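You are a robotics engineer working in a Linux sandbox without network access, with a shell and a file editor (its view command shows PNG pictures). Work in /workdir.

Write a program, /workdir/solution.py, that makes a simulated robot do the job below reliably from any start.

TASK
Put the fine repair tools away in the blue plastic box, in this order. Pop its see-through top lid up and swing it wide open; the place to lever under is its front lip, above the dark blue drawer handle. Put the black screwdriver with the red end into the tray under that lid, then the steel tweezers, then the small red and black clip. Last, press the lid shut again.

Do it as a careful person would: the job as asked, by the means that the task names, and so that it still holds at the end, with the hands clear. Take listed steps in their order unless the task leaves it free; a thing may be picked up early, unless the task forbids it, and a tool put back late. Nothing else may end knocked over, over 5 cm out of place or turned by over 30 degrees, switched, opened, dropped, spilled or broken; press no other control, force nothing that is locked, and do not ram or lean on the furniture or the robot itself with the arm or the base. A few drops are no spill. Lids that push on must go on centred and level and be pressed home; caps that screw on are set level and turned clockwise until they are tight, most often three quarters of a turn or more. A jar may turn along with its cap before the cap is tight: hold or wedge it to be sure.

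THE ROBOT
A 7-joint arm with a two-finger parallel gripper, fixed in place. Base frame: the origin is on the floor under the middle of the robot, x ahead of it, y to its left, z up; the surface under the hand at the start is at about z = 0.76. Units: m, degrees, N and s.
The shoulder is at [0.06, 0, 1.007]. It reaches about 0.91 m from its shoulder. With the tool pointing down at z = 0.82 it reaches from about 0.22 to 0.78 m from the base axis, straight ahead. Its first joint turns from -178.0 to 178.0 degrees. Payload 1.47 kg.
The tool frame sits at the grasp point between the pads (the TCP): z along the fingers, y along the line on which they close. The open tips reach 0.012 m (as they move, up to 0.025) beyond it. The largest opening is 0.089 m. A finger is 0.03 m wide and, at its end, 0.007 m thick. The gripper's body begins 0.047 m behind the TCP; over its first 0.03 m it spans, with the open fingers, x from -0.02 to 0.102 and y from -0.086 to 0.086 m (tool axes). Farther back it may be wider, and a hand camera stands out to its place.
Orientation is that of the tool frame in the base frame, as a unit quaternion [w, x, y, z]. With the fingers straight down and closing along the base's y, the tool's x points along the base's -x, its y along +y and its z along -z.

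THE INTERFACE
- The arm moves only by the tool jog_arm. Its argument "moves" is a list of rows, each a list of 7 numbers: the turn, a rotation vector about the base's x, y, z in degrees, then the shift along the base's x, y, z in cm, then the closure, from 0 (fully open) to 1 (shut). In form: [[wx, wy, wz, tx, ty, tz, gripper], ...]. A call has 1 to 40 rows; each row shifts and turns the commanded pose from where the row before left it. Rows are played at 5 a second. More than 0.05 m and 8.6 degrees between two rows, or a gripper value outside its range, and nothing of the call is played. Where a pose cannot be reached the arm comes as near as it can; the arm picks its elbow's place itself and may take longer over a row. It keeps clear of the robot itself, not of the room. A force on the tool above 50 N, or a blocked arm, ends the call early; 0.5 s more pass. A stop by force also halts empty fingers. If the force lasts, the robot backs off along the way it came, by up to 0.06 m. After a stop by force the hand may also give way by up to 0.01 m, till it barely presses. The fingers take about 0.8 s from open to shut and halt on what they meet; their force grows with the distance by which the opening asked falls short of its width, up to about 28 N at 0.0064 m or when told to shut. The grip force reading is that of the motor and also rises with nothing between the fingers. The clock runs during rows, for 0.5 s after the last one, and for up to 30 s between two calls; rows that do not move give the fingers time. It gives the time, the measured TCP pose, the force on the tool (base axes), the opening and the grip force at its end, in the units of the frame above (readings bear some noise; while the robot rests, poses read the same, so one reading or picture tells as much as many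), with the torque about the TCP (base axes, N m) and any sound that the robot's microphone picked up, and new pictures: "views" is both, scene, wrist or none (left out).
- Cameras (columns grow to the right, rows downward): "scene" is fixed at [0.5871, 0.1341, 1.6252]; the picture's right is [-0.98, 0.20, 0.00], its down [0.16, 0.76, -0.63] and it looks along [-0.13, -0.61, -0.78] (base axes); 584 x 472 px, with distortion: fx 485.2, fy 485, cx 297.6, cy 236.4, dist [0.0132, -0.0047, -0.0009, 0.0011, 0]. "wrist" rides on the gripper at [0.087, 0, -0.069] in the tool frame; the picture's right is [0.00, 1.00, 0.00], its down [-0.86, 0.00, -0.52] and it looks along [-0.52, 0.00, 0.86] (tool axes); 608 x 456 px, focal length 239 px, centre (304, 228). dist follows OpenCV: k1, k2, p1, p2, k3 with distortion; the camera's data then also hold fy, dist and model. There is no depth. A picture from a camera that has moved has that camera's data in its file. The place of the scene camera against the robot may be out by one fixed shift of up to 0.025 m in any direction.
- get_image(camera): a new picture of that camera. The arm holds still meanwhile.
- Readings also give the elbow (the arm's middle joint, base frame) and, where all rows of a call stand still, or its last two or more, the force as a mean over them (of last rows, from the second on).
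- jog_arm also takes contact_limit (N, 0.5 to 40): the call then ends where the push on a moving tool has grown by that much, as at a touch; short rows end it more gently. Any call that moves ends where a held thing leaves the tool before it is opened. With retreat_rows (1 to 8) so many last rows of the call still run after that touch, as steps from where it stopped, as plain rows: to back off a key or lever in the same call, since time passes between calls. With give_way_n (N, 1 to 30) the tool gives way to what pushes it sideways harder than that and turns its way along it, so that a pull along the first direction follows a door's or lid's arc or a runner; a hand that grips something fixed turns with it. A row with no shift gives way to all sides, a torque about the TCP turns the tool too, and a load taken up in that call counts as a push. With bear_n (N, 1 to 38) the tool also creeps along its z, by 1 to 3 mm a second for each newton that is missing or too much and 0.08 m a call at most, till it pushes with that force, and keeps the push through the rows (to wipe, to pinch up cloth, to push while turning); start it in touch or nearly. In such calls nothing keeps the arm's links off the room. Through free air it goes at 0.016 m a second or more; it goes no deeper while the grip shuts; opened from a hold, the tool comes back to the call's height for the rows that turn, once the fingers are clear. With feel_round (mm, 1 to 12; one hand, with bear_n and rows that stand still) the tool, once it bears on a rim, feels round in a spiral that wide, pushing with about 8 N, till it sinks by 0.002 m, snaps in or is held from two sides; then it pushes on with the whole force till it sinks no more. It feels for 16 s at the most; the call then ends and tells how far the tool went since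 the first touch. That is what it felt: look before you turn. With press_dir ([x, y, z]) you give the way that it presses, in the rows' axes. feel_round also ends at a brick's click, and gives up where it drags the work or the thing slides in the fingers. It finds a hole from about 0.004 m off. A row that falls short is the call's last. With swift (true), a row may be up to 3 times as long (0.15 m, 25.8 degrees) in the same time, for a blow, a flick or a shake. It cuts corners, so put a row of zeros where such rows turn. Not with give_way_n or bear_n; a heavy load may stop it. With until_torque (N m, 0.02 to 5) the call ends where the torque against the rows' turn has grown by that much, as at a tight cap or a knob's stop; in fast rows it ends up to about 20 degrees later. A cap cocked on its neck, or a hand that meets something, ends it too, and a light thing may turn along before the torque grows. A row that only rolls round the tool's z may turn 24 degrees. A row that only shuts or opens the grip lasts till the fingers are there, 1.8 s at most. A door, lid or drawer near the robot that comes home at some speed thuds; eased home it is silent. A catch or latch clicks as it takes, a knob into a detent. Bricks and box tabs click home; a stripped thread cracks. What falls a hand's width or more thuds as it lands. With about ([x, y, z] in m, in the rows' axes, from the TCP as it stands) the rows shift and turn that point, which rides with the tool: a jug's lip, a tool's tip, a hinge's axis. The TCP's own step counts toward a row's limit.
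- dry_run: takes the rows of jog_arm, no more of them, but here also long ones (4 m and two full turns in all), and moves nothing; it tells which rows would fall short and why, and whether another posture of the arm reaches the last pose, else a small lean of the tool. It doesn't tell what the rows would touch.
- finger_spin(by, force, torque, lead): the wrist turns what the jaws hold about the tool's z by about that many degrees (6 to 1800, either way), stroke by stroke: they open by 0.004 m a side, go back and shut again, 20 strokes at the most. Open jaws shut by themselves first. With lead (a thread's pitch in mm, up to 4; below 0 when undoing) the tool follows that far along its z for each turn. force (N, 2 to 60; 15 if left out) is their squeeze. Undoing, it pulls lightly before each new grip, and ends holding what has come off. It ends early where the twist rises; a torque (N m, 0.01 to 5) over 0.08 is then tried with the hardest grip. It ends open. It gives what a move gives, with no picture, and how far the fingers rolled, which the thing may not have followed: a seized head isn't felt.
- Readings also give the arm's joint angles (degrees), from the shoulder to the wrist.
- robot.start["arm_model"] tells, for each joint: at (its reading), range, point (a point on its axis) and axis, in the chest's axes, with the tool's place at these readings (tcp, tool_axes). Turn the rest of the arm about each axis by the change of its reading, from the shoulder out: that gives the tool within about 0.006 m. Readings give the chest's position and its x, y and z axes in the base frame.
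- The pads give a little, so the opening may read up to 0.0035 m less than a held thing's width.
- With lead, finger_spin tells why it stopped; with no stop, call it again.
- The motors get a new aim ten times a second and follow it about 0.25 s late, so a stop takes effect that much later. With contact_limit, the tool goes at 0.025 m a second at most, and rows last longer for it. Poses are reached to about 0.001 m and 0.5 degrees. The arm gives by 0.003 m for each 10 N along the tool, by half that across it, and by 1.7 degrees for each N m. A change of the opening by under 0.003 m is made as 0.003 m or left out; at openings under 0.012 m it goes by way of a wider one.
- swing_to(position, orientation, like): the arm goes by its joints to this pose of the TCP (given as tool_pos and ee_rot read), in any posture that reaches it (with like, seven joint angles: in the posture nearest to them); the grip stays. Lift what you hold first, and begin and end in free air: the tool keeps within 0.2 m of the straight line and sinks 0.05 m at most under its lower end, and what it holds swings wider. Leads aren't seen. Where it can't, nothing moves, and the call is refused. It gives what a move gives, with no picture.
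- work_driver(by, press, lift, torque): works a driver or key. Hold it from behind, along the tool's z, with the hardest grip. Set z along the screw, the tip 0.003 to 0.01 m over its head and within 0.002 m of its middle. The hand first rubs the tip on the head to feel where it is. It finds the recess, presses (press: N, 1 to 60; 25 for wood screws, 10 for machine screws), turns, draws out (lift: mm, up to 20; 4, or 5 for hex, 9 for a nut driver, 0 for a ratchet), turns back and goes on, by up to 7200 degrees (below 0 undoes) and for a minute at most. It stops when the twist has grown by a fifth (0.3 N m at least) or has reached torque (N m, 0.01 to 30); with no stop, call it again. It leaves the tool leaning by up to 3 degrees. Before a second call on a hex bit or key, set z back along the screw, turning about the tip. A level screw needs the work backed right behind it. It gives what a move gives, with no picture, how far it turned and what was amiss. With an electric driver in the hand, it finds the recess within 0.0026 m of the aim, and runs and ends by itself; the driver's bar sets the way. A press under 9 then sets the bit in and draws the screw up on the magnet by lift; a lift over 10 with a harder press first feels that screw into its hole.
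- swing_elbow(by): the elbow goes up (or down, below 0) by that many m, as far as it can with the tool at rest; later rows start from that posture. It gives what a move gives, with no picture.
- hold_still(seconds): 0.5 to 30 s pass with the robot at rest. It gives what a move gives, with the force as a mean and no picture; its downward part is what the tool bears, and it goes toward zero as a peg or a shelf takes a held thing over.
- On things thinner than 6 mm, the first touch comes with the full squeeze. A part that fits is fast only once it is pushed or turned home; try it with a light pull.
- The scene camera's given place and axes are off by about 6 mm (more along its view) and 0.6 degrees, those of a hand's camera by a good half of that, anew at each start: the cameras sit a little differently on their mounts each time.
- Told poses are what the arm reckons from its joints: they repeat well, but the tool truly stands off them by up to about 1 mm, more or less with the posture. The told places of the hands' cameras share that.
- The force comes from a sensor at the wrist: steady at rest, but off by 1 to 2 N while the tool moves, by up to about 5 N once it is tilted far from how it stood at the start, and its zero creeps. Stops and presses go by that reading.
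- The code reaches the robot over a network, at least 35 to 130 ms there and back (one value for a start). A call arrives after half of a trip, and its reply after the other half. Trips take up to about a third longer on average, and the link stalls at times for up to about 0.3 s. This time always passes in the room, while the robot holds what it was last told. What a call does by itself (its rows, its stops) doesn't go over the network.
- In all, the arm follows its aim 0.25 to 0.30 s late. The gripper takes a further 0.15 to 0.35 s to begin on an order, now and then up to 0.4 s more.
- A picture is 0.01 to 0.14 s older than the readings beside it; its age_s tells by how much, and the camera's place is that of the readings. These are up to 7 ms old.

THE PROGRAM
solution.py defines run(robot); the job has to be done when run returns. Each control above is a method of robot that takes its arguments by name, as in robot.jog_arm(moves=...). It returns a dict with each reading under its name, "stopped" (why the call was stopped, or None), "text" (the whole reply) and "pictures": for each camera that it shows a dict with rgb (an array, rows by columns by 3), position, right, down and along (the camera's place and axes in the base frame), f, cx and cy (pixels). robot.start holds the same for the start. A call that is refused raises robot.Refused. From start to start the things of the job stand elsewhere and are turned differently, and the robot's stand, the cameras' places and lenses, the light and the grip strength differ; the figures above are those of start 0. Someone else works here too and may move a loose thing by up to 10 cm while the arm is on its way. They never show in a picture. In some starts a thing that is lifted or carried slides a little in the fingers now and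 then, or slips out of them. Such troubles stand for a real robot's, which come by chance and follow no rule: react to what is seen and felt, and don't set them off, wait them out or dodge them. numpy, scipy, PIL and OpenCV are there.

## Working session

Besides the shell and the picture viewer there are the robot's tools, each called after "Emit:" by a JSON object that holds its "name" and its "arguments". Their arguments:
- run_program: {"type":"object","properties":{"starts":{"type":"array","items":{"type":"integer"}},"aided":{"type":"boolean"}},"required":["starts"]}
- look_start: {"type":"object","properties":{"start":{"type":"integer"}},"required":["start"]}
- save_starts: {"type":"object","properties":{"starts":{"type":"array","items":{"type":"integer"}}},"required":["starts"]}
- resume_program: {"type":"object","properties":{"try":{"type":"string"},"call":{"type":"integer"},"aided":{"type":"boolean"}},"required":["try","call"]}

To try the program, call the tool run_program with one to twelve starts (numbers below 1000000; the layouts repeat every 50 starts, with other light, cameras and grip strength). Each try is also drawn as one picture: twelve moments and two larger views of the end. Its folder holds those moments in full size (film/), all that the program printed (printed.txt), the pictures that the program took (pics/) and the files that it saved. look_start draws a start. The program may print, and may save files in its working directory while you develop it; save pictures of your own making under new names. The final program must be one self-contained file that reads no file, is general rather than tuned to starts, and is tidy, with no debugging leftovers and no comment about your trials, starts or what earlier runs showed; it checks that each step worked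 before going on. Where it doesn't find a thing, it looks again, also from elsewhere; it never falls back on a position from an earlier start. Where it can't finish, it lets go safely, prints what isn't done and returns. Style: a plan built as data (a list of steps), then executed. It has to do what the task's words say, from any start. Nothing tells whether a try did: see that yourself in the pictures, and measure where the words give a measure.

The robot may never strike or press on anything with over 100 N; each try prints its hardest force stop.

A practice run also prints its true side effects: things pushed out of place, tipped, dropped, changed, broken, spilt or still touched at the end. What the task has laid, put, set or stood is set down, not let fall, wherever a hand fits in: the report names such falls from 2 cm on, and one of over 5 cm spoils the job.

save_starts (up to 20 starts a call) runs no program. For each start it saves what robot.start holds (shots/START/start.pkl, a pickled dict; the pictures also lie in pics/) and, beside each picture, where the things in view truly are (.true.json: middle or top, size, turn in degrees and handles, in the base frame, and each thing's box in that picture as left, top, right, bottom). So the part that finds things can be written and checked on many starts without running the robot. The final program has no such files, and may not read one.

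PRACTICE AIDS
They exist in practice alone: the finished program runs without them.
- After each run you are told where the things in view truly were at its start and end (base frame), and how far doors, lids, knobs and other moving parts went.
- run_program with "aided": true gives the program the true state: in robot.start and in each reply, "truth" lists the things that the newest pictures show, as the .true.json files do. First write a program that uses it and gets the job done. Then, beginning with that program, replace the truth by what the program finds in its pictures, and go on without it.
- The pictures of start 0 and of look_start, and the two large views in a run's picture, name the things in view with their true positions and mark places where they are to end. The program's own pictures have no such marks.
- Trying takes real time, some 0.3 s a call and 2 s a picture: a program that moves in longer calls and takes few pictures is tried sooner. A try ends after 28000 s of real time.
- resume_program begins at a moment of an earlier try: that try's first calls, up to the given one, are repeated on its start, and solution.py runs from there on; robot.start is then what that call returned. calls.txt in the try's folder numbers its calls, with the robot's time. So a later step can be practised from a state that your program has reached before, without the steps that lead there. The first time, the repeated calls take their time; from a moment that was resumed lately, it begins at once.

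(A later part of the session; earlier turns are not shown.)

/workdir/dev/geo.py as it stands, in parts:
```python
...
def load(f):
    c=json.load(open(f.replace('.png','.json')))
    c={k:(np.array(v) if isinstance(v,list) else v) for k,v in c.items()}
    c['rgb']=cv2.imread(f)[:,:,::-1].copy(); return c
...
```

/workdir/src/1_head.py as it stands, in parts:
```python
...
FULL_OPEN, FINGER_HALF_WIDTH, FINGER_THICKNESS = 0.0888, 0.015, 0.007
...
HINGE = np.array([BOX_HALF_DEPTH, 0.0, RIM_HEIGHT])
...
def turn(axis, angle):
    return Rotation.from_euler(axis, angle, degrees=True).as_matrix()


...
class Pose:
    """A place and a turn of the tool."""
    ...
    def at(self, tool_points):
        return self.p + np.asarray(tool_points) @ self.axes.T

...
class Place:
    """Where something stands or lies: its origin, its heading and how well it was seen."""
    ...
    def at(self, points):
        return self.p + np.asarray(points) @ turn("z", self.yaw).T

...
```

```bash
cd /workdir; cat dev/aided_job.py; cat dev/geo.py dev/mont.py
```

```text
import pickle
class View:
    def __init__(s, pic, pose, width): s.pic = pic
@dataclass(frozen=True)
class Thing:
    name: str
    length: float
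    width: float
    height: float
    holds: tuple
    spot: tuple
    leans: tuple
SCREWDRIVER = Thing("precision screwdriver", 0.112, 0.010, 0.009, (-0.012, -0.02, -0.004), (0.0, -0.036), (0, 10, 15, 20, 25))
TWEEZERS = Thing("steel tweezers", 0.110, 0.010, 0.004, (-0.006, -0.018, 0.006), (0.0, 0.036), (0,))
CLIP = Thing("red clip", 0.027, 0.012, 0.010, (0.0,), (-0.02, 0.0), (0,10))
LOG = []
class Job:
    def __init__(s, robot):
        s.arm = Arm(robot); s.truth = {}; s.box = None; s.lid = 0.0; s.held = np.zeros((0, 3))
        s.note('start')
    def note(s, tag):
        for x in s.arm.reply.get('truth') or []:
            old = s.truth.get(x['name'])
            if old and 'centre' in x and np.linalg.norm(np.subtract(old['centre'], x['centre'])) > 0.004 and x['name'] in ('precision screwdriver','steel tweezers','red clip','blue organiser box','loose phone speaker'):
                print('   moved', x['name'], old['centre'], old.get('yaw'), '->', x['centre'], x.get('yaw'), x.get('tilt'), 'at', tag)
            s.truth[x['name']] = x
        LOG.append(dict(tag=tag, truth=s.arm.reply.get('truth'), known=dict(s.truth), p=s.arm.pose.p, axes=s.arm.pose.axes, width=s.arm.width, cams={c: p['position'] for c, p in s.arm.reply['pictures'].items()}))
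        l = s.truth['organiser lid']; ax = l['axis']; yaw = np.degrees(np.arctan2(-ax[0], ax[1]))
        s.box = Place(np.array(l['pivot']) - turn('z', yaw) @ HINGE, yaw); s.lid = l['now']
    def look(s, tag, cam='wrist'):
        s.arm.play([[0.0] * 6 + [s.arm.closure]], views=cam); s.note(tag)
    def say(s, tag):
        r = s.arm.reply
        print(f"{r['clock']:6.1f} {tag} tip {np.round(s.arm.pose.at(TIPS),4)} F {r['ft_force']} w {r['grip_width']} j {np.round(r['joint angles']).astype(int)} est7 {wrist_roll(s.arm.pose):.0f} lid {s.lid} {(r['stopped'] or '').split('the force on the tool changed')[0][:200]} {r.get('heard','')}")
    def clearance(s, pose, opening, fingers=True):
        pts = [body_points(opening)] + ([finger_points(opening), s.held] if fingers else [])
        return box_clearance(s.box, s.lid, pose.at(np.vstack(pts)))
    def travel(s, goal, low=False):
        here = s.arm.pose
        def via(z, *xy):
            a, b = here.at_height(max(z, here.at(TIPS)[2])), goal.at_height(max(z, goal.at(TIPS)[2]))
            mids = [Pose.putting(TIPS, np.r_[s.box.at([x, y, 0])[:2], z], between(here, goal, 1.0, 30)[len(between(here, goal, 1.0, 30))//2].axes) for x, y in xy]
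            return [*map(drawn_in, [a, *mids, b]), goal]
        hubs = [(), ((-0.10, 0.22),), ((-0.22, 0.10),), ((-0.24, 0.0),)]
        heights = ([TABLE + 0.035] if low else []) + [TABLE + 0.125, TABLE + 0.2, TABLE + 0.3]
        need = min(0.02, s.clearance(here, s.arm.opening) - 0.002, s.clearance(goal, s.arm.opening) - 0.002)
        for z, hub in product(heights, hubs):
            way = via(z, *hub); poses = []; a = here
            for b in way: poses += between(a, b, 0.02, 12); a = b
            if all(spare_reach(p) > -0.002 and s.clearance(p, s.arm.opening) >= need for p in poses):
                s.arm.move(*way, step=0.025 if low else 0.04); return
        raise Trouble('no clear way')
    def survey(s):
        s.arm.swing(Pose(np.array([0.30, -0.35, 1.12]), hand_axes(0))); s.look('survey0', 'both'); s.say('swung')
        s.arm.move(Pose(np.array([0.30, -0.15, 1.02]), hand_axes(0))); s.look('survey1')
        s.arm.move(Pose(np.array([0.30, -0.50, 1.02]), hand_axes(0))); s.look('survey2', 'both')
    def view_pose(s):
        return Pose.putting(TIPS, s.box.at([-0.085, 0, 0.20]), hand_axes(s.box.yaw, 20))
    def open_lid(s):
        arm = s.arm
        s.travel(s.view_pose()); s.look('box')
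        def finger(angle, x, z, pitch):
            return Pose.putting(OPEN_FINGER_TIP, on_lid(s.box, angle, [x, 0, z]), hand_axes(s.box.yaw, pitch, roll=90))
        def tips(angle, x, z):
            return Pose.putting(TIPS, on_lid(s.box, angle, [x, 0, z]), hand_axes(s.box.yaw, 85, roll=90))
        arm.move(finger(0, -0.225, 0.10, 80), finger(0, -0.21, -0.015, 80)); s.look('lip')
        arm.move(finger(0, -0.183, -0.015, 80), step=0.01)
        arm.feel(finger(0, -0.169, -0.015, 80), limit=1.0, step=0.001); s.say('touch')
        x = s.box.local(arm.pose.at(OPEN_FINGER_TIP))[0] - HINGE[0]
        arm.feel(finger(0, x, -0.009, 80), finger(10, x, -0.009, 80), limit=8, step=0.003); s.say('popped')
        arc = [finger(a, -0.165, -0.009, min(80, 90 - a / 2)) for a in np.arange(10, LID_LIFTED + 1, 10)]
        arm.feel(*arc, limit=4, step=0.005); s.say('lifted')
        out = arm.pose.shifted(arm.pose.axes @ [0, 0.01, -0.03])
        arm.move(out, out.shifted(s.box.at([-0.07, 0, 0]) - s.box.p), step=0.02)
        arm.set_opening(0.0)
        arm.move(tips(68, -0.13, -0.10), tips(68, -0.10, -0.04), step=0.02); s.look('lifted'); s.say('pre')
        arm.feel(tips(68, -0.10, ROOF_INSIDE), tips(80, -0.11, ROOF_INSIDE), tips(LID_WIDE_OPEN, -0.115, ROOF_INSIDE), limit=2.5, step=0.004)
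        arm.move(tips(90, -0.11, -0.10), step=0.02); s.look('opened'); s.say('opened')
        arm.set_opening(FULL_OPEN)
        s.travel(s.view_pose()); s.look('tray')
    def where(s, thing):
        t = s.truth[thing.name]
        return Place(np.array([*t['centre'][:2], t['foot_top_z'][0] if thing is not TWEEZERS else t['centre'][2]]), t['yaw'])
    def rest_on(s, z, place_xy, axes, width):
        "pose with the fingers' lowest corner at height z"
        pose = Pose.putting(TIPS, [*place_xy[:2], z], axes)
        return pose.shifted(UP * (z - pose.at(finger_points(width))[:, 2].min()))
    def grasp(s, thing, place, opening):
        options = []
        for (k, hold), flip, skew, pitch, side in product(enumerate(thing.holds), (0, 180), (0, -8, 8), thing.leans, (0, 3, -3, 6, -6, 9, -9, 12, -12, 15, -15)):
            yaw = place.yaw + flip + skew
            cost = 3 * abs(side) + 0.3 * pitch + 4 * k + 1.5 * abs(skew) + ((yaw - bearing(place.p)) % 360) / 60
            options.append((cost, hold, yaw, pitch, side))
        for cost, hold, yaw, pitch, side in sorted(options):
            axes = hand_axes(yaw, pitch, side)
            mid = place.at([hold, 0, thing.height / 2])
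            pose = s.rest_on(place.p[2], mid, axes, opening)
            off = (mid - pose.p) @ axes[:, 1]
            pose = pose.shifted(off * axes[:, 1] * [1, 1, 0])
            if reachable(pose) and reachable(pose.shifted(UP * 0.06)) and s.clearance(pose, opening, False) > 0.008 and s.clearance(pose.shifted(UP * 0.05), opening, False) > 0.008:
                print('   grasp', thing.name, hold, round(yaw), pitch, side, round(spare_reach(pose), 3))
                return pose, hold, yaw, pitch, side
        raise Trouble('no grasp')
    def stow(s, thing):
        arm = s.arm
        for attempt in range(4):
            try:
                s.stow1(thing); return
            except Slipped as e:
                s.say('SLIP'); print(arm.reply['text']); s.held = np.zeros((0, 3))
                s.look('slipped', 'both'); arm.move(arm.pose.shifted(UP * 0.08)); s.look('slipped2', 'both')
    def stow1(s, thing):
        arm = s.arm; opening = 0.03
        arm.set_opening(FULL_OPEN)
        place = s.where(thing)
        pose = s.grasp(thing, place, opening)[0]
        back = pose.shifted(UP * 0.13 - 0.03 * (pose.p - SHOULDER) * [1, 1, 0])
        s.travel(back); s.look('far ' + thing.name)
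        for k in range(3):
            place = s.where(thing)
            pose, hold, yaw, pitch, side = s.grasp(thing, place, opening)
            arm.set_opening(opening)
            s.travel(pose.shifted(UP * 0.045)); s.look('near ' + thing.name); s.say('hover')
            if np.linalg.norm(s.where(thing).p - place.p) < 0.003: break
        arm.move(pose.shifted(UP * 0.007), step=0.015)
        arm.feel(pose.shifted(UP * -0.006), limit=2.0, step=0.001); s.say('down'); print('   touch at', (arm.pose.p - pose.p).round(4))
        if side:
            arm.set_opening(0.016)
            arm.feel(arm.pose.shifted(UP * -0.005), limit=2.0, step=0.001); s.say('down2')
        arm.set_opening(0.0); s.say('shut')
        arm.holding = True
        grip = arm.pose
        s.held = (place.at(block((-thing.length / 2, thing.length / 2), (0, 0), (0, 0))) - grip.p) @ grip.axes
        centre = (place.p - grip.p) @ grip.axes; centre[1] = 0
        arm.move(grip.shifted(UP * 0.03), step=0.01); s.look('held ' + thing.name); s.say('lifted')
        options = []
        for y, sd in product((0, 15, -15, 180), (0, 3, -3, 6, -6, 9, -9, 12, -12, 15, -15, 18, -18, 21, -21)):
            options.append((abs(sd) + abs(y) * 0.6, y, sd))
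        for cost, y, sd in sorted(options):
            axes = hand_axes(s.box.yaw + y, pitch, sd)
            goal = Pose.putting(centre, s.box.at([*thing.spot, TRAY_FLOOR]), axes)
            goal = s.rest_on(s.box.p[2] + TRAY_FLOOR, goal.at(TIPS), axes, 0.01)
            if reachable(goal) and reachable(goal.shifted(UP * 0.045)) and s.clearance(goal, 0.025, False) > 0.006: break
        else: raise Trouble('no place')
        print('   place', y, sd, spare_reach(goal))
        over = goal.shifted(UP * 0.042)
        s.travel(over, low=True); s.look('over ' + thing.name); s.say('over')
        arm.move(goal.shifted(UP * 0.008), step=0.01)
        arm.feel(goal.shifted(UP * -0.005), limit=1.5, step=0.001); s.say('set'); print('   touch at', (arm.pose.p - goal.p).round(4))
        arm.move(arm.pose.shifted(UP * (0.001 + 0.007 * abs(np.sin(np.radians(sd))))))
        arm.holding = False; s.held = np.zeros((0, 3))
        arm.set_opening(0.026)
        arm.move(over, step=0.01); s.look('released ' + thing.name)
        s.travel(s.view_pose()); arm.set_opening(FULL_OPEN); s.look('tray ' + thing.name)
        print('   in tray', s.box.local(s.where(thing).p).round(3), s.truth[thing.name])
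    def shut_lid(s):
        arm = s.arm; arm.set_opening(0.0)
        def corner(angle, pitch, x=-0.153, z=ROOF_OUTSIDE, y=0.03):
            return Pose.putting(TIPS_BACK_CORNER, on_lid(s.box, angle, [x, y, z]), hand_axes(s.box.yaw - 25, pitch, roll=180))
        start = s.lid + 13
        pitch = next(p for p in range(30, 66, 5) if spare_reach(corner(start, p).shifted(UP * 0.055)) > 0.006)
        behind = corner(start, pitch); above = behind.shifted(UP * 0.055)
        print('   pitch', pitch)
        s.travel(above); s.say('above'); s.look('above', 'both')
        arm.feel(behind, limit=2, step=0.005); s.say('behind'); s.look('behind', 'both')
        arc = [corner(a, np.interp(a, (20, 70), (25, pitch)), y=np.interp(a, (20, 70), (0, 0.03))) for a in np.linspace(start - 8, 6, 12)]
        arm.feel(*arc, limit=4, step=0.005); s.say('down'); s.look('down', 'both')
        arm.feel(corner(0, 25, y=0, z=ROOF_OUTSIDE - 0.012), limit=7, step=0.001); s.say('pressed')
        print('   roof', (s.box.local(arm.pose.at(TIPS_BACK_CORNER)) - HINGE).round(4), arm.clicked)
        arm.move(arm.pose.shifted(UP * 0.06)); s.lid = 0
        arm.set_opening(FULL_OPEN)
        s.travel(s.view_pose()); s.look('shut'); s.say('end')
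def run(robot):
    j = Job(robot)
    try:
        j.survey(); j.open_lid()
        for t in (SCREWDRIVER, TWEEZERS, CLIP): j.stow(t)
        j.shut_lid()
    except Trouble as e:
        j.say('TROUBLE ' + str(e)); import traceback; traceback.print_exc()
    finally:
        pickle.dump(LOG, open('log.pkl', 'wb'))
        print('\n'*3000)
import json, numpy as np, cv2
np.set_printoptions(precision=4,suppress=True,linewidth=200)
def load(f):
    c=json.load(open(f.replace('.png','.json')))
    c={k:(np.array(v) if isinstance(v,list) else v) for k,v in c.items()}
    c['rgb']=cv2.imread(f)[:,:,::-1].copy(); return c
def ray(c,u,v):
    d=c['along']+c['right']*(u-c['cx'])/c['f']+c['down']*(v-c['cy'])/c['f']; return d/np.linalg.norm(d)
def proj(c,P):
    d=np.asarray(P)-c['position']; z=d@c['along']
    return np.stack([c['cx']+c['f']*(d@c['right'])/z,c['cy']+c['f']*(d@c['down'])/z],-1)
def tri(obs):
    A=np.zeros((3,3));b=np.zeros(3)
    for c,u,v in obs:
        d=ray(c,u,v);M=np.eye(3)-np.outer(d,d);A+=M;b+=M@c['position']
    P=np.linalg.solve(A,b); return P,[np.round(proj(c,P)-(u,v),1).tolist() for c,u,v in obs]
import sys
from PIL import Image, ImageDraw
def mont(files, out, cols=3, scale=1.0, crop=None):
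    import os
    if os.path.exists(out): os.remove(out)
    ims=[Image.open(f).convert('RGB') for f in files]
    if crop: ims=[i.crop(crop) for i in ims]
    ims=[i.resize((int(i.width*scale),int(i.height*scale)),Image.LANCZOS) for i in ims]
    W=max(i.width for i in ims);H=max(i.height for i in ims)
    o=Image.new('RGB',(W*min(cols,len(ims)),H*((len(ims)+cols-1)//cols)))
    for k,m in enumerate(ims):
        ImageDraw.Draw(m).text((3,3),'/'.join(files[k].split('/')[-3:]),fill=(255,255,0))
        o.paste(m,((k%cols)*W,(k//cols)*H))
    o.save(out)
if __name__=='__main__':
    a=sys.argv[1:]; crop=None
    if a[3].count(',')==3: crop=tuple(map(int,a.pop(3).split(',')))
    mont(a[3:],a[0],int(a[1]),float(a[2]),crop)
```

```bash
cd /workdir; for s in 2 10 6; do echo "=== $s"; grep -v '^$' runs/009_start$s/printed.txt | cut -c1-260; done
```

```text
=== 2
   3.9 swung tip [ 0.2994 -0.3497  1.0954] F [-0.1, 0.1, 0.1] w 0.0888 j [-55 -10   0 102   0  88 125] est7 125 lid -0.0  
  23.4 touch tip [ 0.4578 -0.5202  0.8743] F [-0.6, 0.1, -0.1] w 0.0888 j [-90  40  20 104  89  63 -52] est7 -44 lid -0.0 stopped in row 12:  
  26.8 popped tip [ 0.4591 -0.5202  0.9114] F [0.1, -0.1, -0.2] w 0.0888 j [-90  35  20 105  89  62 -49] est7 -43 lid -0.0  
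  36.5 lifted tip [ 0.5827 -0.5201  1.0293] F [-0.1, 0.2, -0.3] w 0.0888 j [-66  30  13  83  55  46   2] est7 4 lid -0.0  
  43.8 pre tip [ 0.5374 -0.5194  0.9266] F [0.2, 0.2, -0.1] w 0.0 j [-82  40  21  98  96  60 -50] est7 -41 lid 68.2  
  53.1 opened tip [ 0.5116 -0.5202  0.9587] F [0.0, 0.2, -0.2] w 0.0 j [-85  35  21 101  95  62 -47] est7 -40 lid 90.2  
   grasp precision screwdriver -0.012 55 0 0 0.021
   grasp precision screwdriver -0.012 55 0 0 0.021
  72.9 hover tip [ 0.7303 -0.2156  0.8076] F [0.3, 0.2, -0.3] w 0.0297 j [-21  60   7  49  -6  72 110] est7 107 lid 90.2  
  76.5 down tip [ 0.7297 -0.2141  0.7638] F [0.0, 0.5, 0.4] w 0.0297 j [-21  62   6  51  -6  67 109] est7 107 lid 90.2 stopped in row 9:  
   touch at [-0.0003  0.0006  0.0008]
  78.3 shut tip [ 0.7297 -0.2142  0.764 ] F [0.0, 0.1, 0.1] w 0.0099 j [-21  62   6  51  -6  67 109] est7 107 lid 90.2  
   moved precision screwdriver [0.737, -0.205, 0.767] 55.0 -> [0.736, -0.204, 0.797] 55.0 1 at held precision screwdriver
  80.5 lifted tip [ 0.7299 -0.2145  0.794 ] F [0.0, 0.3, -0.5] w 0.0099 j [-21  60   6  50  -5  70 109] est7 107 lid 90.2  
   place 0 -6 0.023787150956795955
   moved precision screwdriver [0.736, -0.204, 0.797] 55.0 -> [0.524, -0.555, 0.876] 0.0 6 at over precision screwdriver
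  88.0 over tip [ 0.512  -0.556   0.8724] F [0.2, -0.1, -0.1] w 0.0099 j [-45  54 -10  50   5  72 128] est7 131 lid 90.2  
  91.9 set tip [ 0.5125 -0.5557  0.832 ] F [-0.3, 0.4, 0.5] w 0.0099 j [-44  56 -10  53   5  68 128] est7 131 lid 90.2 stopped in row 10:  
   touch at [0.0003 0.0001 0.0018]
   moved precision screwdriver [0.524, -0.555, 0.876] 0.0 -> [0.524, -0.554, 0.834] 0.0 0 at released precision screwdriver
   in tray [ 0.    -0.034  0.07 ] {'name': 'precision screwdriver', 'centre': [0.524, -0.554, 0.834], 'size': [0.112, 0.01, 0.009], 'yaw': 0.0, 'tilt': 0, 'foot_top_z': [0.83, 0.839]}
   grasp steel tweezers -0.006 21 0 0 0.276
   grasp steel tweezers -0.006 21 0 0 0.276
 109.8 hover tip [ 0.4959 -0.1064  0.805 ] F [0.0, 0.4, -0.2] w 0.0303 j [-24   8  10 132  -2  40 147] est7 145 lid 90.2  
 113.2 down tip [ 0.4957 -0.1075  0.7608] F [-0.3, 0.1, 0.5] w 0.0303 j [-28  14  14 133  -7  33 151] est7 146 lid 90.2 stopped in row 8:  
   touch at [-0.     -0.0006  0.0008]
 114.9 shut tip [ 0.4957 -0.1075  0.7611] F [0.0, 0.2, 0.7] w 0.0096 j [-28  14  14 133  -7  33 150] est7 146 lid 90.2  
   moved steel tweezers [0.49, -0.109, 0.76] -159.0 -> [0.49, -0.108, 0.79] -159.0 2 at held steel tweezers
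 117.1 lifted tip [ 0.4956 -0.1066  0.7905] F [-0.3, -0.1, -0.4] w 0.0096 j [-28  10  14 133  -4  37 149] est7 146 lid 90.2  
 117.1 TROUBLE no place tip [ 0.4956 -0.1066  0.7905] F [-0.3, -0.1, -0.4] w 0.0096 j [-28  10  14 133  -4  37 149] est7 146 lid 90.2  
Traceback (most recent call last):
  File "solution.py", line 451, in run
    for t in (SCREWDRIVER, TWEEZERS, CLIP): j.stow(t)
                                            ~~~~~~^^^
  File "solution.py", line 382, in stow
    s.stow1(thing); return
    ~~~~~~~^^^^^^^
  File "solution.py", line 418, in stow1
    else: raise Trouble('no place')
          ^^^^^^^^^^^^^^^^^^^^^^^^^
<run_path>.Trouble: no place
=== 10
   6.8 swung tip [ 0.3    -0.3497  1.0951] F [-0.1, 0.4, -0.2] w 0.0888 j [-52 -10  -3 102  -1  87 125] est7 125 lid -0.0  
  25.4 touch tip [ 0.5041 -0.5199  0.8752] F [-2.0, 0.0, -1.3] w 0.0888 j [-92  45  30 100  88  53 -52] est7 -43 lid -0.0 stopped in row 6:  
  28.7 popped tip [ 0.5048 -0.5202  0.9109] F [-2.0, 0.2, -0.9] w 0.0888 j [-92  40  30 101  86  54 -47] est7 -40 lid -0.0  
  29.9 lifted tip [ 0.5115 -0.52    0.91  ] F [-1.7, 0.2, -0.7] w 0.0888 j [-91  41  30 100  87  54 -48] est7 -40 lid -0.0 stopped in row 3:  
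  37.3 pre tip [ 0.587  -0.5206  0.9263] F [-2.1, 0.2, -0.6] w 0.0 j [-84  47  32  91  92  50 -49] est7 -39 lid -0.0  
  47.1 opened tip [ 0.5656 -0.5205  0.9579] F [-2.4, 0.4, -0.6] w 0.0 j [-87  42  33  95  91  52 -47] est7 -39 lid -0.0  
   grasp precision screwdriver -0.012 55 20 -3 0.01
   grasp precision screwdriver -0.012 55 20 -3 0.01
  65.5 hover tip [ 0.7813 -0.2154  0.8145] F [-0.2, 0.2, 1.2] w 0.03 j [-26  67   9  38  11  68  98] est7 99 lid -0.0  
  69.3 down tip [ 0.7804 -0.2152  0.7695] F [-0.5, 0.7, 1.8] w 0.03 j [-26  69   9  42  12  63  96] est7 98 lid -0.0 stopped in row 10:  
   touch at [ 0.0004 -0.0004  0.0002]
  72.2 down2 tip [ 0.7802 -0.215   0.7695] F [-0.2, 0.6, 1.6] w 0.0161 j [-26  68   9  44  12  62  96] est7 97 lid -0.0 stopped in row 4:  
  73.8 shut tip [ 0.7801 -0.2151  0.7696] F [-0.3, 0.1, 0.8] w 0.01 j [-26  68   9  44  12  62  96] est7 97 lid -0.0  
   moved precision screwdriver [0.787, -0.205, 0.767] 55.0 -> [0.787, -0.205, 0.797] 55.0 0 at held precision screwdriver
  75.9 lifted tip [ 0.7805 -0.215   0.7992] F [-0.3, 0.4, 0.9] w 0.01 j [-26  66   9  42  12  65  97] est7 98 lid -0.0  
  75.9 TROUBLE no place tip [ 0.7805 -0.215   0.7992] F [-0.3, 0.4, 0.9] w 0.01 j [-26  66   9  42  12  65  97] est7 98 lid -0.0  
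Traceback (most recent call last):
  File "solution.py", line 451, in run
    for t in (SCREWDRIVER, TWEEZERS, CLIP): j.stow(t)
                                            ~~~~~~^^^
  File "solution.py", line 382, in stow
    s.stow1(thing); return
    ~~~~~~~^^^^^^^
  File "solution.py", line 418, in stow1
    else: raise Trouble('no place')
          ^^^^^^^^^^^^^^^^^^^^^^^^^
<run_path>.Trouble: no place
=== 6
   3.2 swung tip [ 0.3004 -0.3501  1.0958] F [-0.1, 0.1, 0.0] w 0.0888 j [-55 -10  -1 102   0  88 125] est7 125 lid -0.0  
  25.0 touch tip [ 0.5089 -0.4707  0.8747] F [0.0, 0.3, -0.1] w 0.0888 j [-82  36  19 110  98  59 -57] est7 -48 lid -0.0 stopped in row 11:  
  28.2 popped tip [ 0.5091 -0.4698  0.9101] F [0.2, 0.4, -0.8] w 0.0888 j [-82  31  20 112  98  59 -53] est7 -46 lid -0.0  
  38.0 lifted tip [ 0.6332 -0.4695  1.0293] F [-0.4, 0.2, -0.1] w 0.0888 j [-58  27  13  87  56  40   5] est7 6 lid -0.0  
  45.7 pre tip [ 0.587  -0.4697  0.9259] F [-0.3, 0.3, -0.4] w 0.0 j [-73  37  18 102 106  58 -54] est7 -46 lid 68.6  
  54.9 opened tip [ 0.5617 -0.4692  0.9571] F [0.1, 0.3, -0.6] w 0.0 j [-76  31  18 107 104  59 -52] est7 -45 lid 90.9  
   grasp precision screwdriver -0.012 55 20 0 0.016
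   grasp precision screwdriver -0.012 55 20 0 0.016
  74.8 hover tip [ 0.7803 -0.1649  0.8128] F [-0.5, 0.5, 0.1] w 0.03 j [-23  63   8  45  13  67 102] est7 103 lid 90.9  
  78.7 down tip [ 0.7798 -0.1646  0.768 ] F [-0.6, 0.9, 0.8] w 0.03 j [-22  65   8  48  13  62 100] est7 101 lid 90.9 stopped in row 10:  
   touch at [-0.0004  0.0002 -0.0001]
  80.7 shut tip [ 0.7797 -0.1646  0.7682] F [-0.8, 0.7, 0.6] w 0.01 j [-22  65   8  48  13  62 100] est7 101 lid 90.9  
   moved precision screwdriver [0.787, -0.155, 0.767] 55.0 -> [0.787, -0.155, 0.797] 55.0 0 at held precision screwdriver
  83.0 lifted tip [ 0.7796 -0.1651  0.798 ] F [-0.3, 0.6, -0.3] w 0.01 j [-22  63   8  47  13  65 101] est7 102 lid 90.9  
   place 0 0 0.06970612355812
   moved precision screwdriver [0.787, -0.155, 0.797] 55.0 -> [0.574, -0.505, 0.875] -1.0 0 at over precision screwdriver
  90.5 over tip [ 0.5625 -0.5051  0.8761] F [-0.2, 0.1, -0.1] w 0.01 j [-44  42  -9  73  26  55 118] est7 124 lid 90.9  
  94.5 set tip [ 0.5619 -0.5061  0.8351] F [0.0, 0.1, 0.6] w 0.01 j [-44  45  -8  75  27  50 115] est7 122 lid 90.9 stopped in row 10:  
   touch at [ 0.0004 -0.0002  0.001 ]
   moved precision screwdriver [0.574, -0.505, 0.875] -1.0 -> [0.574, -0.506, 0.834] 0.0 0 at released precision screwdriver
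   in tray [ 0.    -0.036  0.07 ] {'name': 'precision screwdriver', 'centre': [0.574, -0.506, 0.834], 'size': [0.112, 0.01, 0.009], 'yaw': 0.0, 'tilt': 0, 'foot_top_z': [0.83, 0.839]}
   grasp steel tweezers -0.006 35 0 0 0.203
   grasp steel tweezers -0.006 35 0 0 0.203
 112.3 hover tip [ 0.5727 -0.0933  0.8051] F [-0.2, 0.0, 0.1] w 0.0296 j [-15  20   4 115  -2  45 136] est7 135 lid 91.0  
 115.9 down tip [ 0.5732 -0.0937  0.7601] F [-0.1, 0.0, 0.5] w 0.0296 j [-14  25   4 116  -3  39 137] est7 135 lid 91.0 stopped in row 9:  
   touch at [ 0.0003 -0.      0.0001]
 117.7 shut tip [ 0.5732 -0.0937  0.7601] F [-0.1, 0.0, 0.0] w 0.0 j [-14  25   4 116  -3  39 137] est7 135 lid 91.0  
 119.2 SLIP tip [ 0.5728 -0.0938  0.7902] F [-0.1, 0.1, -0.1] w 0.0 j [-14  21   4 116  -2  43 136] est7 135 lid 91.0  
clock: 119.2
tool_pos: [0.5728, -0.0937, 0.8149]
ee_rot: [0.0, -0.3, 0.954, -0.002]
ft_force: [-0.1, 0.1, -0.1]
moment: [-0.01, 0.0, -0.01]
grip_width: 0.0
grip_force: 22.9
joint angles: [-13.6, 21.4, 3.5, 115.9, -2.1, 42.6, 136.3]
elbow: [0.212, -0.0341, 1.261]
joints allow a turn about the tool's z of: [80.0, -350.0]
chest position: [-0.0001, -0.0001, 1.007]
chest axes: [[1.0, 0.0, 0.0], [0.0, 1.0, 0.0], [0.0, 0.0, 1.0]]
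   moved steel tweezers [0.568, -0.097, 0.76] -145.0 -> [0.555, -0.012, 0.76] -133.0 2 at slipped
   grasp steel tweezers -0.006 47 0 0 0.225
   grasp steel tweezers -0.006 47 0 0 0.225
 131.2 hover tip [ 0.5593 -0.0072  0.8048] F [0.2, 0.1, 0.1] w 0.03 j [ -7  17   7 120  -3  44 134] est7 132 lid 91.0  
 135.0 down tip [ 0.5592 -0.0075  0.76  ] F [-0.1, 0.0, 0.1] w 0.03 j [ -6  22   6 122  -4  36 135] est7 132 lid 91.0 stopped in row 10:  
   touch at [0.     0.0002 0.    ]
 136.8 shut tip [ 0.5593 -0.0075  0.7602] F [0.0, 0.0, 0.6] w 0.0096 j [ -6  22   6 122  -4  36 135] est7 132 lid 91.0  
   moved steel tweezers [0.555, -0.012, 0.76] -133.0 -> [0.555, -0.011, 0.79] -133.0 2 at held steel tweezers
 139.0 lifted tip [ 0.5593 -0.0073  0.7899] F [0.1, 0.0, -0.2] w 0.0096 j [ -7  18   6 121  -2  41 134] est7 131 lid 91.0  
   place 15 -12 0.0868100341703838
   moved steel tweezers [0.555, -0.011, 0.79] -133.0 -> [0.573, -0.433, 0.873] -166.0 12 at over steel tweezers
 144.6 over tip [ 0.5798 -0.4314  0.8731] F [0.0, 0.0, -0.1] w 0.0096 j [-29  36 -12  81  -1  53 128] est7 132 lid 91.0  
 148.7 set tip [ 0.5808 -0.4327  0.8319] F [0.3, 0.0, 0.5] w 0.0096 j [-29  40 -12  83   0  49 129] est7 133 lid 91.0 stopped in row 10:  
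   touch at [ 0.0005 -0.0001  0.0004]
   moved steel tweezers [0.573, -0.433, 0.873] -166.0 -> [0.574, -0.435, 0.83] -167.0 2 at released steel tweezers
   in tray [-0.     0.035  0.07 ] {'name': 'steel tweezers', 'centre': [0.574, -0.435, 0.83], 'size': [0.11, 0.01, 0.004], 'yaw': -167.0, 'tilt': 2, 'foot_top_z': [0.827, 0.834]}
   grasp red clip 0.0 288 10 0 0.219
   grasp red clip 0.0 288 10 0 0.219
 174.2 hover tip [ 0.4577 -0.3741  0.8077] F [0.2, -0.1, -0.1] w 0.0304 j [ -56   20   15  119  -17   35 -137] est7 -144 lid 91.0  
 177.9 down tip [ 0.4586 -0.3735  0.7624] F [0.0, 0.0, 0.4] w 0.0304 j [ -57   25   15  119  -23   29 -133] est7 -143 lid 91.0 stopped in row 9:  
   touch at [ 0.0006  0.0004 -0.0002]
 179.7 shut tip [ 0.4587 -0.3736  0.7626] F [0.3, -0.3, 0.7] w 0.012 j [ -56   25   15  119  -23   29 -132] est7 -142 lid 91.0  
   moved red clip [0.458, -0.374, 0.765] 108.0 -> [0.459, -0.374, 0.794] 108.0 0 at held red clip
 181.9 lifted tip [ 0.4584 -0.3739  0.7919] F [0.1, -0.3, -0.3] w 0.012 j [ -58   22   16  119  -20   33 -134] est7 -143 lid 91.0  
   place 0 0 0.0704537559243007
   moved red clip [0.459, -0.374, 0.794] 108.0 -> [0.558, -0.468, 0.876] 180.0 1 at over red clip
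 193.8 over tip [ 0.5561 -0.4686  0.8747] F [0.0, 0.0, 0.1] w 0.012 j [-32  42 -21  73  24  62 123] est7 132 lid 91.0  
 196.9 set tip [ 0.5536 -0.4699  0.836 ] F [-0.1, -0.1, 0.5] w 0.012 j [-32  44 -20  76  25  57 122] est7 132 lid 91.0 stopped in row 5:  
   touch at [-0.0004  0.0001  0.0044]
   moved red clip [0.558, -0.468, 0.876] 180.0 -> [0.555, -0.469, 0.835] 179.0 0 at released red clip
   in tray [-0.019  0.001  0.07 ] {'name': 'red clip', 'centre': [0.555, -0.469, 0.835], 'size': [0.027, 0.012, 0.01], 'yaw': 179.0, 'tilt': 0, 'foot_top_z': [0.83, 0.84]}
   pitch 35
 215.3 above tip [ 0.7384 -0.448   1.0532] F [0.4, -0.3, 0.0] w 0.0 j [-34  48  -1  44   8  54 -12] est7 -10 lid 91.0  
 219.2 behind tip [ 0.7394 -0.4472  0.9976] F [0.4, -0.3, -0.2] w 0.0 j [-34  46  -1  56   8  44 -13] est7 -11 lid 91.0  
 233.2 down tip [ 0.5248 -0.4751  0.9   ] F [0.4, -0.1, 0.0] w 0.0 j [-48  23   1 102  17  32 -35] est7 -34 lid 91.0  
 239.4 pressed tip [ 0.5215 -0.475   0.8841] F [0.1, 0.1, 0.9] w 0.0 j [-49  24   1 103  18  30 -36] est7 -35 lid 5.8 stopped in row 24:  click
   roof [-0.1519  0.0004  0.0301] True
 249.4 end tip [ 0.4889 -0.4683  0.9603] F [0.0, 0.2, 0.0] w 0.0888 j [-34  23 -23  90  30  60 113] est7 120 lid -0.0  
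```

```bash
cd /workdir; ls runs/009_start1/pics | head -80 | tr '\n' ' '; cat runs/009_start1/pics/001_scene.json | tr -d '\n '; echo; cat runs/009_start1/pics/001_wrist.json | tr -d '\n '; echo; f=$(ls runs/009_start1/pics/*.png | head -8); python3 dev/mont.py v/a.png 3 1.0 $f
```

```text
000_scene.json 000_scene.png 000_wrist.json 000_wrist.png 002_scene.json 002_scene.png 002_wrist.json 002_wrist.png 004_wrist.json 004_wrist.png 007_scene.json 007_scene.png 007_wrist.json 007_wrist.png 009_wrist.json 009_wrist.png 012_wrist.json 012_wrist.png 024_wrist.json 024_wrist.png 028_wrist.json 028_wrist.png 033_wrist.json 033_wrist.png 036_wrist.json 036_wrist.png 039_wrist.json 039_wrist.png 046_wrist.json 046_wrist.png 049_wrist.json 049_wrist.png 056_wrist.json 056_wrist.png 060_wrist.json 060_wrist.png 062_wrist.json 062_wrist.png 066_wrist.json 066_wrist.png 073_wrist.json 073_wrist.png 075_wrist.json 075_wrist.png 083_wrist.json 083_wrist.png 086_wrist.json 086_wrist.png 089_wrist.json 089_wrist.png 092_wrist.json 092_wrist.png 098_wrist.json 098_wrist.png 101_wrist.json 101_wrist.png 108_wrist.json 108_wrist.png 111_wrist.json 111_wrist.png 115_scene.json 115_scene.png 115_wrist.json 115_wrist.png 117_scene.json 117_scene.png 117_wrist.json 117_wrist.png 121_scene.json 121_scene.png 121_wrist.json 121_wrist.png 127_wrist.json 127_wrist.png 
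cat: runs/009_start1/pics/001_scene.json: No such file or directory
cat: runs/009_start1/pics/001_wrist.json: No such file or directory
```

View /workdir/v/a.png

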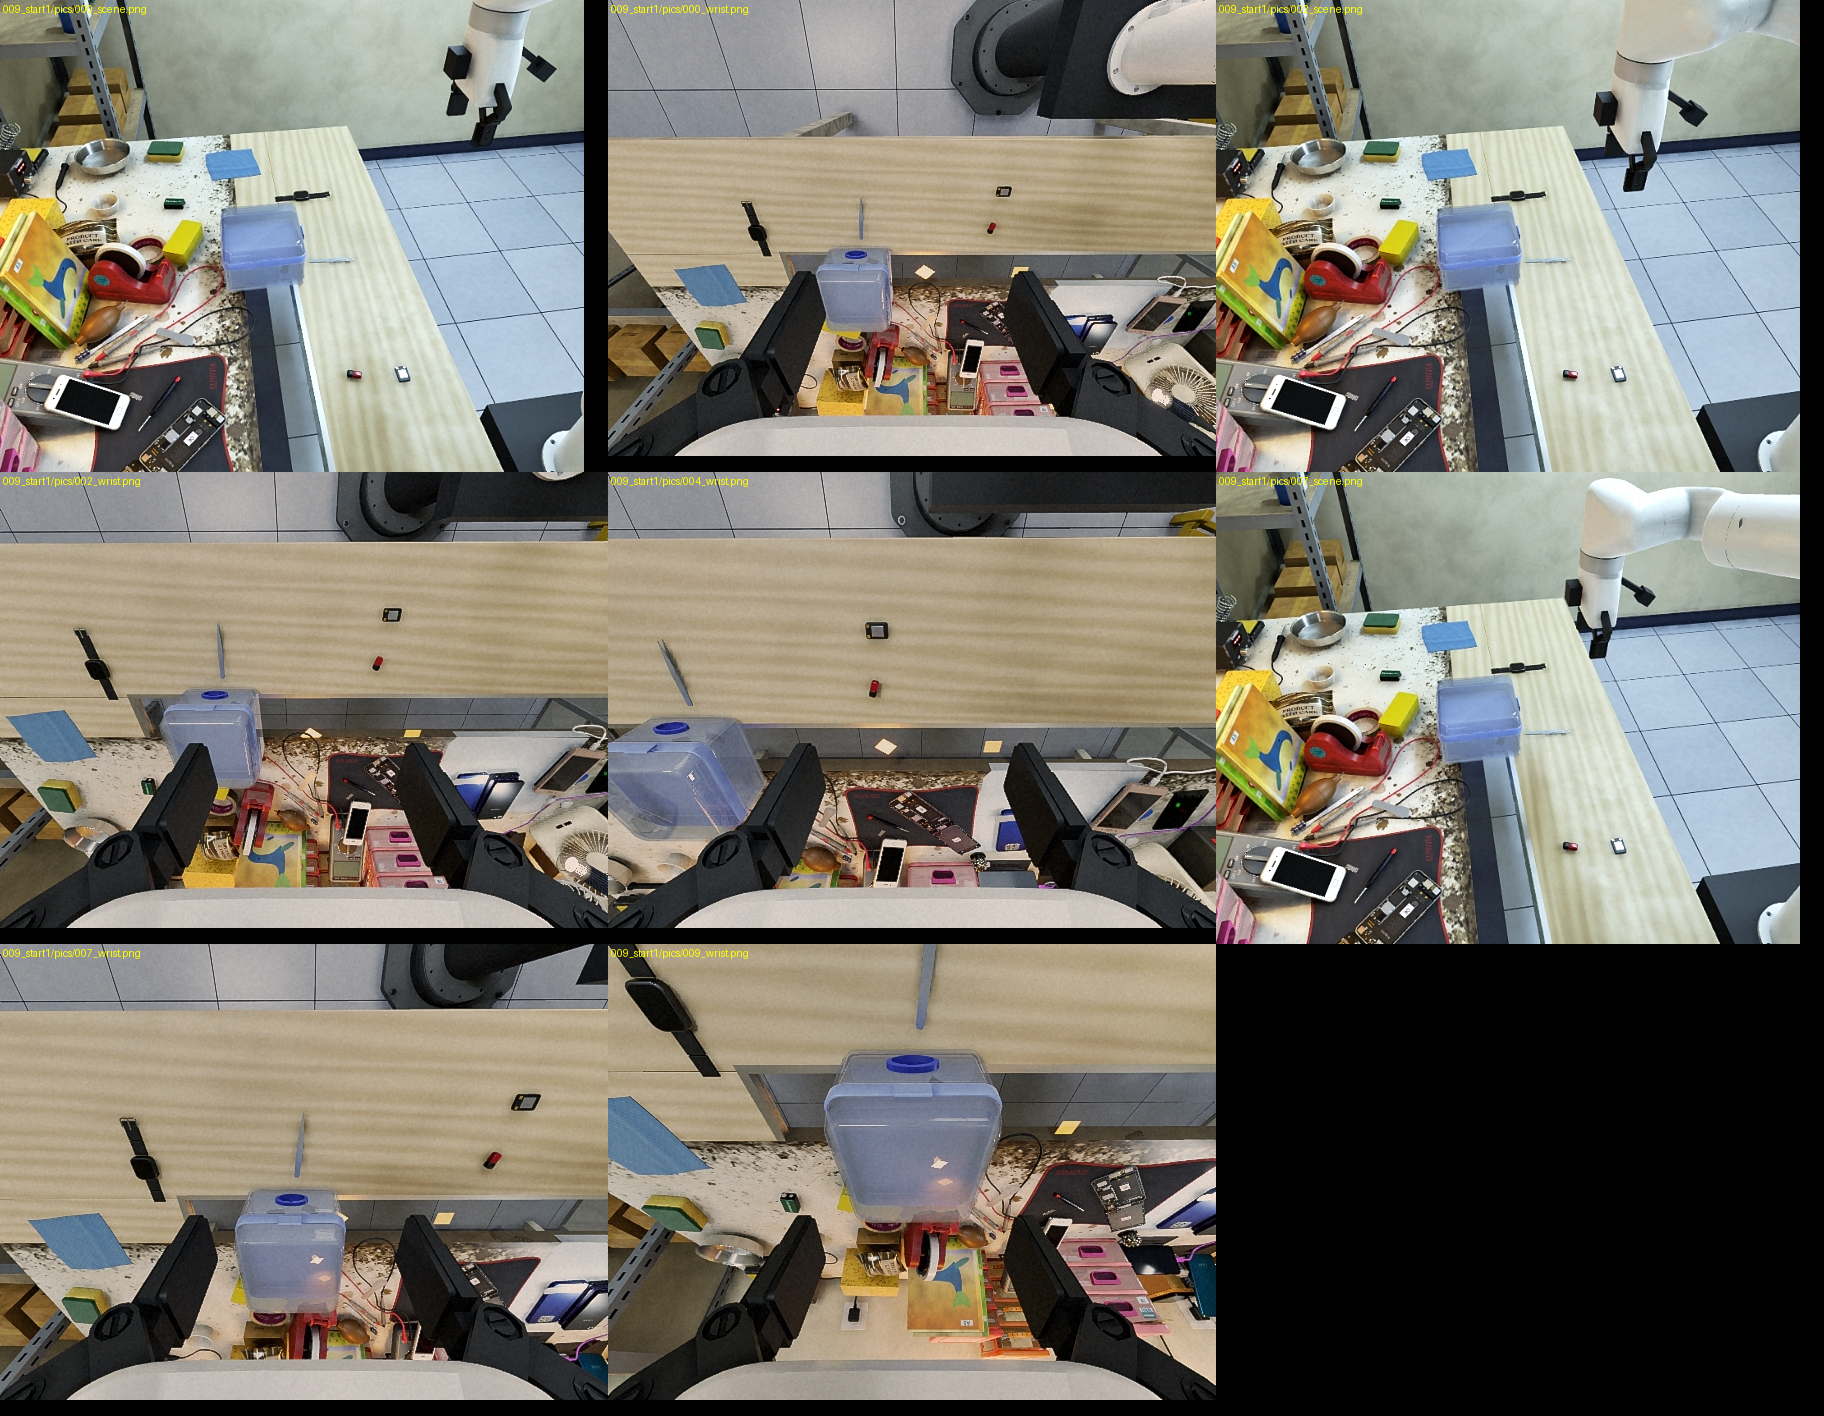

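```bash
cd /workdir; cat runs/009_start1/pics/002_scene.json | tr -d '\n '; echo; cat runs/009_start1/pics/002_wrist.json | tr -d '\n '; echo; python3 - <<'E'
import pickle
s=pickle.load(open('shots/3/start.pkl','rb'))
for c,p in s['pictures'].items(): print(c,{k:(v.shape if k=='rgb' else v) for k,v in p.items()})
L=pickle.load(open('runs/009_start1/log.pkl','rb'))
for i,l in enumerate(L): print(i,l['tag'],l['width'],list(l['cams']), len(l['truth'] or []))
for k,v in L[-1]['known'].items(): print(k, v.get('centre'), v.get('size'), v.get('foot_top_z'))
E
```

```text
{"position":[0.5569,0.2435,1.537],"right":[-0.9876,0.1571,0.0],"down":[0.1054,0.6626,-0.7415],"along":[-0.1165,-0.7323,-0.671],"f":481.3,"cx":297.6,"cy":236.4,"fy":481.1,"dist":[0.0132,-0.0047,-0.0009,0.0011,0],"model":"radial","age_s":0.042}
{"position":[0.2141,-0.349,1.189],"right":[-0.0003,1.0,-0.0024],"down":[0.856,0.0015,0.5172],"along":[0.5172,-0.0019,-0.8559],"f":239.0,"cx":304.0,"cy":228.0,"age_s":0.045}
scene {'position': array([0.4423, 0.1062, 1.6795]), 'right': array([-0.9978,  0.066 ,  0.    ]), 'down': array([ 0.0538,  0.8128, -0.58  ]), 'along': array([-0.0383, -0.5787, -0.8146]), 'f': 519.9, 'cx': 297.6, 'cy': 236.4, 'fy': 519.7, 'dist': array([ 0.0132, -0.0047, -0.0009,  0.0011,  0.    ]), 'model': 'radial', 'age_s': 0.086, 'rgb': (472, 584, 3)}
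wrist {'position': array([ 0.08  , -0.3547,  1.3001]), 'right': array([2.7e-03, 1.0e+00, 1.0e-04]), 'down': array([ 0.8555, -0.0024,  0.5178]), 'along': array([ 0.5178, -0.0014, -0.8555]), 'f': 239.0, 'cx': 304.0, 'cy': 228.0, 'age_s': 0.04, 'rgb': (456, 608, 3)}
0 start 0.0888 ['scene', 'wrist'] 6
1 survey0 0.0888 ['scene', 'wrist'] 10
2 survey1 0.0888 ['wrist'] 7
3 survey2 0.0888 ['scene', 'wrist'] 16
4 box 0.0888 ['wrist'] 16
5 lip 0.0888 ['wrist'] 16
6 lifted 0.0 ['wrist'] 16
7 opened 0.0 ['wrist'] 16
8 tray 0.0888 ['wrist'] 16
9 far precision screwdriver 0.0888 ['wrist'] 16
10 near precision screwdriver 0.03 ['wrist'] 16
11 held precision screwdriver 0.0099 ['wrist'] 16
12 over precision screwdriver 0.0096 ['wrist'] 16
13 released precision screwdriver 0.0261 ['wrist'] 16
14 tray precision screwdriver 0.0888 ['wrist'] 16
15 far steel tweezers 0.0888 ['wrist'] 16
16 near steel tweezers 0.0297 ['wrist'] 16
17 held steel tweezers 0.0096 ['wrist'] 16
18 over steel tweezers 0.0096 ['wrist'] 16
19 released steel tweezers 0.0264 ['wrist'] 16
20 tray steel tweezers 0.0888 ['wrist'] 16
21 far red clip 0.0888 ['wrist'] 16
22 near red clip 0.03 ['wrist'] 16
23 held red clip 0.0119 ['wrist'] 16
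24 over red clip 0.0119 ['wrist'] 16
25 released red clip 0.0264 ['wrist'] 16
26 tray red clip 0.0888 ['wrist'] 16
27 above 0.0 ['scene', 'wrist'] 16
28 behind 0.0 ['scene', 'wrist'] 16
29 down 0.0 ['scene', 'wrist'] 16
30 shut 0.0888 ['wrist'] 16
organiser lid [0.523, -0.52, 0.871] None None
precision screwdriver [0.525, -0.557, 0.834] [0.112, 0.01, 0.009] [0.83, 0.839]
organiser top tray None [0.12, 0.14] None
steel tweezers [0.524, -0.484, 0.83] [0.11, 0.01, 0.004] [0.827, 0.834]
red clip [0.504, -0.52, 0.835] [0.027, 0.012, 0.01] [0.83, 0.84]
tweezer leg [0.521, -0.485, 0.834] None None
loose phone speaker [0.3, -0.2, 0.762] [0.03, 0.022, 0.005] [0.76, 0.765]
sim tray [0.478, -0.49, 0.772] [0.029, 0.018, 0.003] [0.77, 0.773]
blue organiser box [0.524, -0.52, 0.804] [0.154, 0.174, 0.088] [0.76, 0.848]
organiser drawer [0.52, -0.52, 0.784] None None
outer buckle strap [0.34, -0.75, 0.761] None None
inner buckle strap [0.367, -0.75, 0.761] None None
smart watch [0.4, -0.75, 0.765] [0.034, 0.04, 0.01] [0.76, 0.77]
inner tail strap [0.433, -0.75, 0.761] None None
outer tail strap [0.458, -0.75, 0.761] None None
yellow box lid [0.7, -0.596, 0.799] None None
yellow parts box [0.7, -0.596, 0.778] [0.11, 0.05, 0.036] [0.76, 0.796]
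red test lead [0.712, -0.414, 0.764] None None
black test lead [0.684, -0.335, 0.765] None None
battery connector [0.684, -0.164, 0.768] None None
open phone [0.693, -0.136, 0.766] [0.067, 0.138, 0.005] [0.763, 0.768]
work mat [0.734, -0.151, 0.761] [0.283, 0.243, 0.003] [0.76, 0.763]
connector cover plate [0.779, -0.227, 0.763] [0.008, 0.024, 0.001] [0.763, 0.764]
fitted phone battery [0.686, -0.127, 0.766] [0.037, 0.092, 0.003] [0.764, 0.768]
white phone [0.847, -0.207, 0.797] [0.06, 0.008, 0.124] [0.762, 0.832]
black lead plug [0.851, -0.244, 0.797] [0.014, 0.028, 0.01] [0.787, 0.808]
red lead plug [0.851, -0.261, 0.797] [0.014, 0.028, 0.01] [0.787, 0.808]
screen connector [0.779, -0.092, 0.766] [0.014, 0.009, 0.001] [0.765, 0.766]
short pry tool [0.717, -0.347, 0.764] [0.079, 0.018, 0.001] [0.763, 0.765]
black test probe [0.814, -0.309, 0.765] [0.147, 0.012, 0.011] [0.76, 0.771]
tape dispenser wheel [0.817, -0.49, 0.839] None None
tape dispenser [0.803, -0.486, 0.811] [0.166, 0.079, 0.102] [0.76, 0.862]
orange notebook cover [0.928, -0.447, 0.861] None None
brown tape roll [0.785, -0.582, 0.772] [0.096, 0.091, 0.024] [0.76, 0.784]
orange notebook [0.933, -0.446, 0.86] [0.171, 0.205, 0.01] [0.76, 0.96]
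```

```bash
cd /workdir; cat > dev/data.py <<'E'
import json, glob, pickle, os, sys, numpy as np, cv2
sys.path.insert(0, '/workdir')
np.set_printoptions(precision=4, suppress=True, linewidth=200)
SRC = ''.join(open(f'/workdir/src/{f}').read() for f in ('1_head.py', '2_vision.py'))
exec(compile(SRC, 'src', 'exec'), globals())
def picture(f):
    c = json.load(open(f[:-4] + '.json'))
    c = {k: (np.array(v) if isinstance(v, list) else v) for k, v in c.items()}
    c['rgb'] = cv2.imread(f)[:, :, ::-1].copy(); return c
class Shot:
    def __init__(s, run, l, cam, file): s.run, s.tag, s.l, s.cam, s.file, s.truth = run, l['tag'], l, cam, file, l['known']
    @property
    def view(s): return View(picture(s.file), Pose(s.l['p'], s.l['axes']) if s.cam == 'wrist' else None, s.l['width'])
    @property
    def box(s):
        l = s.truth['organiser lid']; ax = l['axis']; yaw = np.degrees(np.arctan2(-ax[0], ax[1]))
        return Place(np.array(l['pivot']) - turn('z', yaw) @ HINGE, yaw)
    @property
    def lid(s): return s.truth['organiser lid']['now']
    def place(s, name):
        t = s.truth.get(name)
        return t and Place(np.array(t['centre']), t['yaw'])
    @property
    def name(s): return s.run.split('/')[-1] + ' ' + s.tag
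def shots(pattern='runs/*'):
    out = []
    for run in sorted(glob.glob('/workdir/' + pattern)):
        if not os.path.exists(run + '/log.pkl'): continue
        L = pickle.load(open(run + '/log.pkl', 'rb'))
        if not isinstance(L, list) or not L or 'known' not in L[0]: continue
        for cam in ('wrist', 'scene'):
            files = sorted(glob.glob(f'{run}/pics/*_{cam}.png')); ls = [l for l in L if cam in l['cams']]
            if len(files) != len(ls): print('mismatch', run, cam, len(files), len(ls)); continue
            out += [Shot(run, l, cam, f) for l, f in zip(ls, files)]
    return out
def sheet(tiles, out, cols, labels=None):
    H = max(t.shape[0] for t in tiles); W = max(t.shape[1] for t in tiles)
    o = np.zeros((H * ((len(tiles) + cols - 1) // cols), W * min(cols, len(tiles)), 3), np.uint8)
    for k, t in enumerate(tiles):
        t = np.clip(t, 0, 255).astype(np.uint8)
        if t.ndim == 2: t = np.dstack([t] * 3)
        t = np.ascontiguousarray(t)
        if labels: cv2.putText(t, labels[k], (2, 10), 0, 0.35, (255, 255, 0), 1)
        o[(k // cols) * H:(k // cols) * H + t.shape[0], (k % cols) * W:(k % cols) * W + t.shape[1]] = t
    cv2.imwrite('/workdir/' + out, o[:, :, ::-1])
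E
cat > src/2_vision.py <<'E'
# ------------------------------------------------------------------ pictures

class View:
    """One picture with its camera."""

    def __init__(self, picture, pose=None, width=FULL_OPEN):
        self.rgb = picture["rgb"]
        self.position = np.array(picture["position"], float)
        self.axes = np.array([picture["right"], picture["down"], picture["along"]], float)
        self.f = picture["f"]
        self.centre = np.array([picture["cx"], picture["cy"]])
        self.k1 = picture.get("dist", [0.0])[0]

    def project(self, points):
        local = (np.asarray(points) - self.position) @ self.axes.T
        flat = local[..., :2] / np.maximum(local[..., 2:], 1e-3)
        return self.centre + self.f * flat * (1 + self.k1 * (flat ** 2).sum(-1, keepdims=True))

    def sample(self, image, points):
        px = self.project(points).astype(np.float32)
        return cv2.remap(image, px[..., 0], px[..., 1], cv2.INTER_LINEAR)

E
cat > /tmp/t.py <<'E'
exec(open('/workdir/dev/data.py').read())
S=shots()
def crop(v,pl,hx=0.08,hy=0.03,res=0.0006,dz=0):
    xs=np.arange(-hx,hx,res); ys=np.arange(-hy,hy,res)
    g=np.stack([*np.meshgrid(xs,ys),np.zeros((len(ys),len(xs)))+dz],-1)
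    return v.sample(v.rgb,pl.at(g))
tiles=[];lab=[]
for run in sorted({s.run for s in S}):
    for tag in ('survey0','survey1','survey2','far steel tweezers','near steel tweezers','tray steel tweezers'):
        x=[s for s in S if s.run==run and s.tag==tag and s.cam=='wrist']
        if not x or not x[0].place('steel tweezers'): tiles.append(np.zeros((10,10,3))); lab.append(''); continue
        s=x[0]; tiles.append(crop(s.view,s.place('steel tweezers'),dz=0.002)); lab.append(s.name[4:])
sheet(tiles,'v/a.png',6,lab)
E
python3 /tmp/t.py
```

```text
(no output)
```

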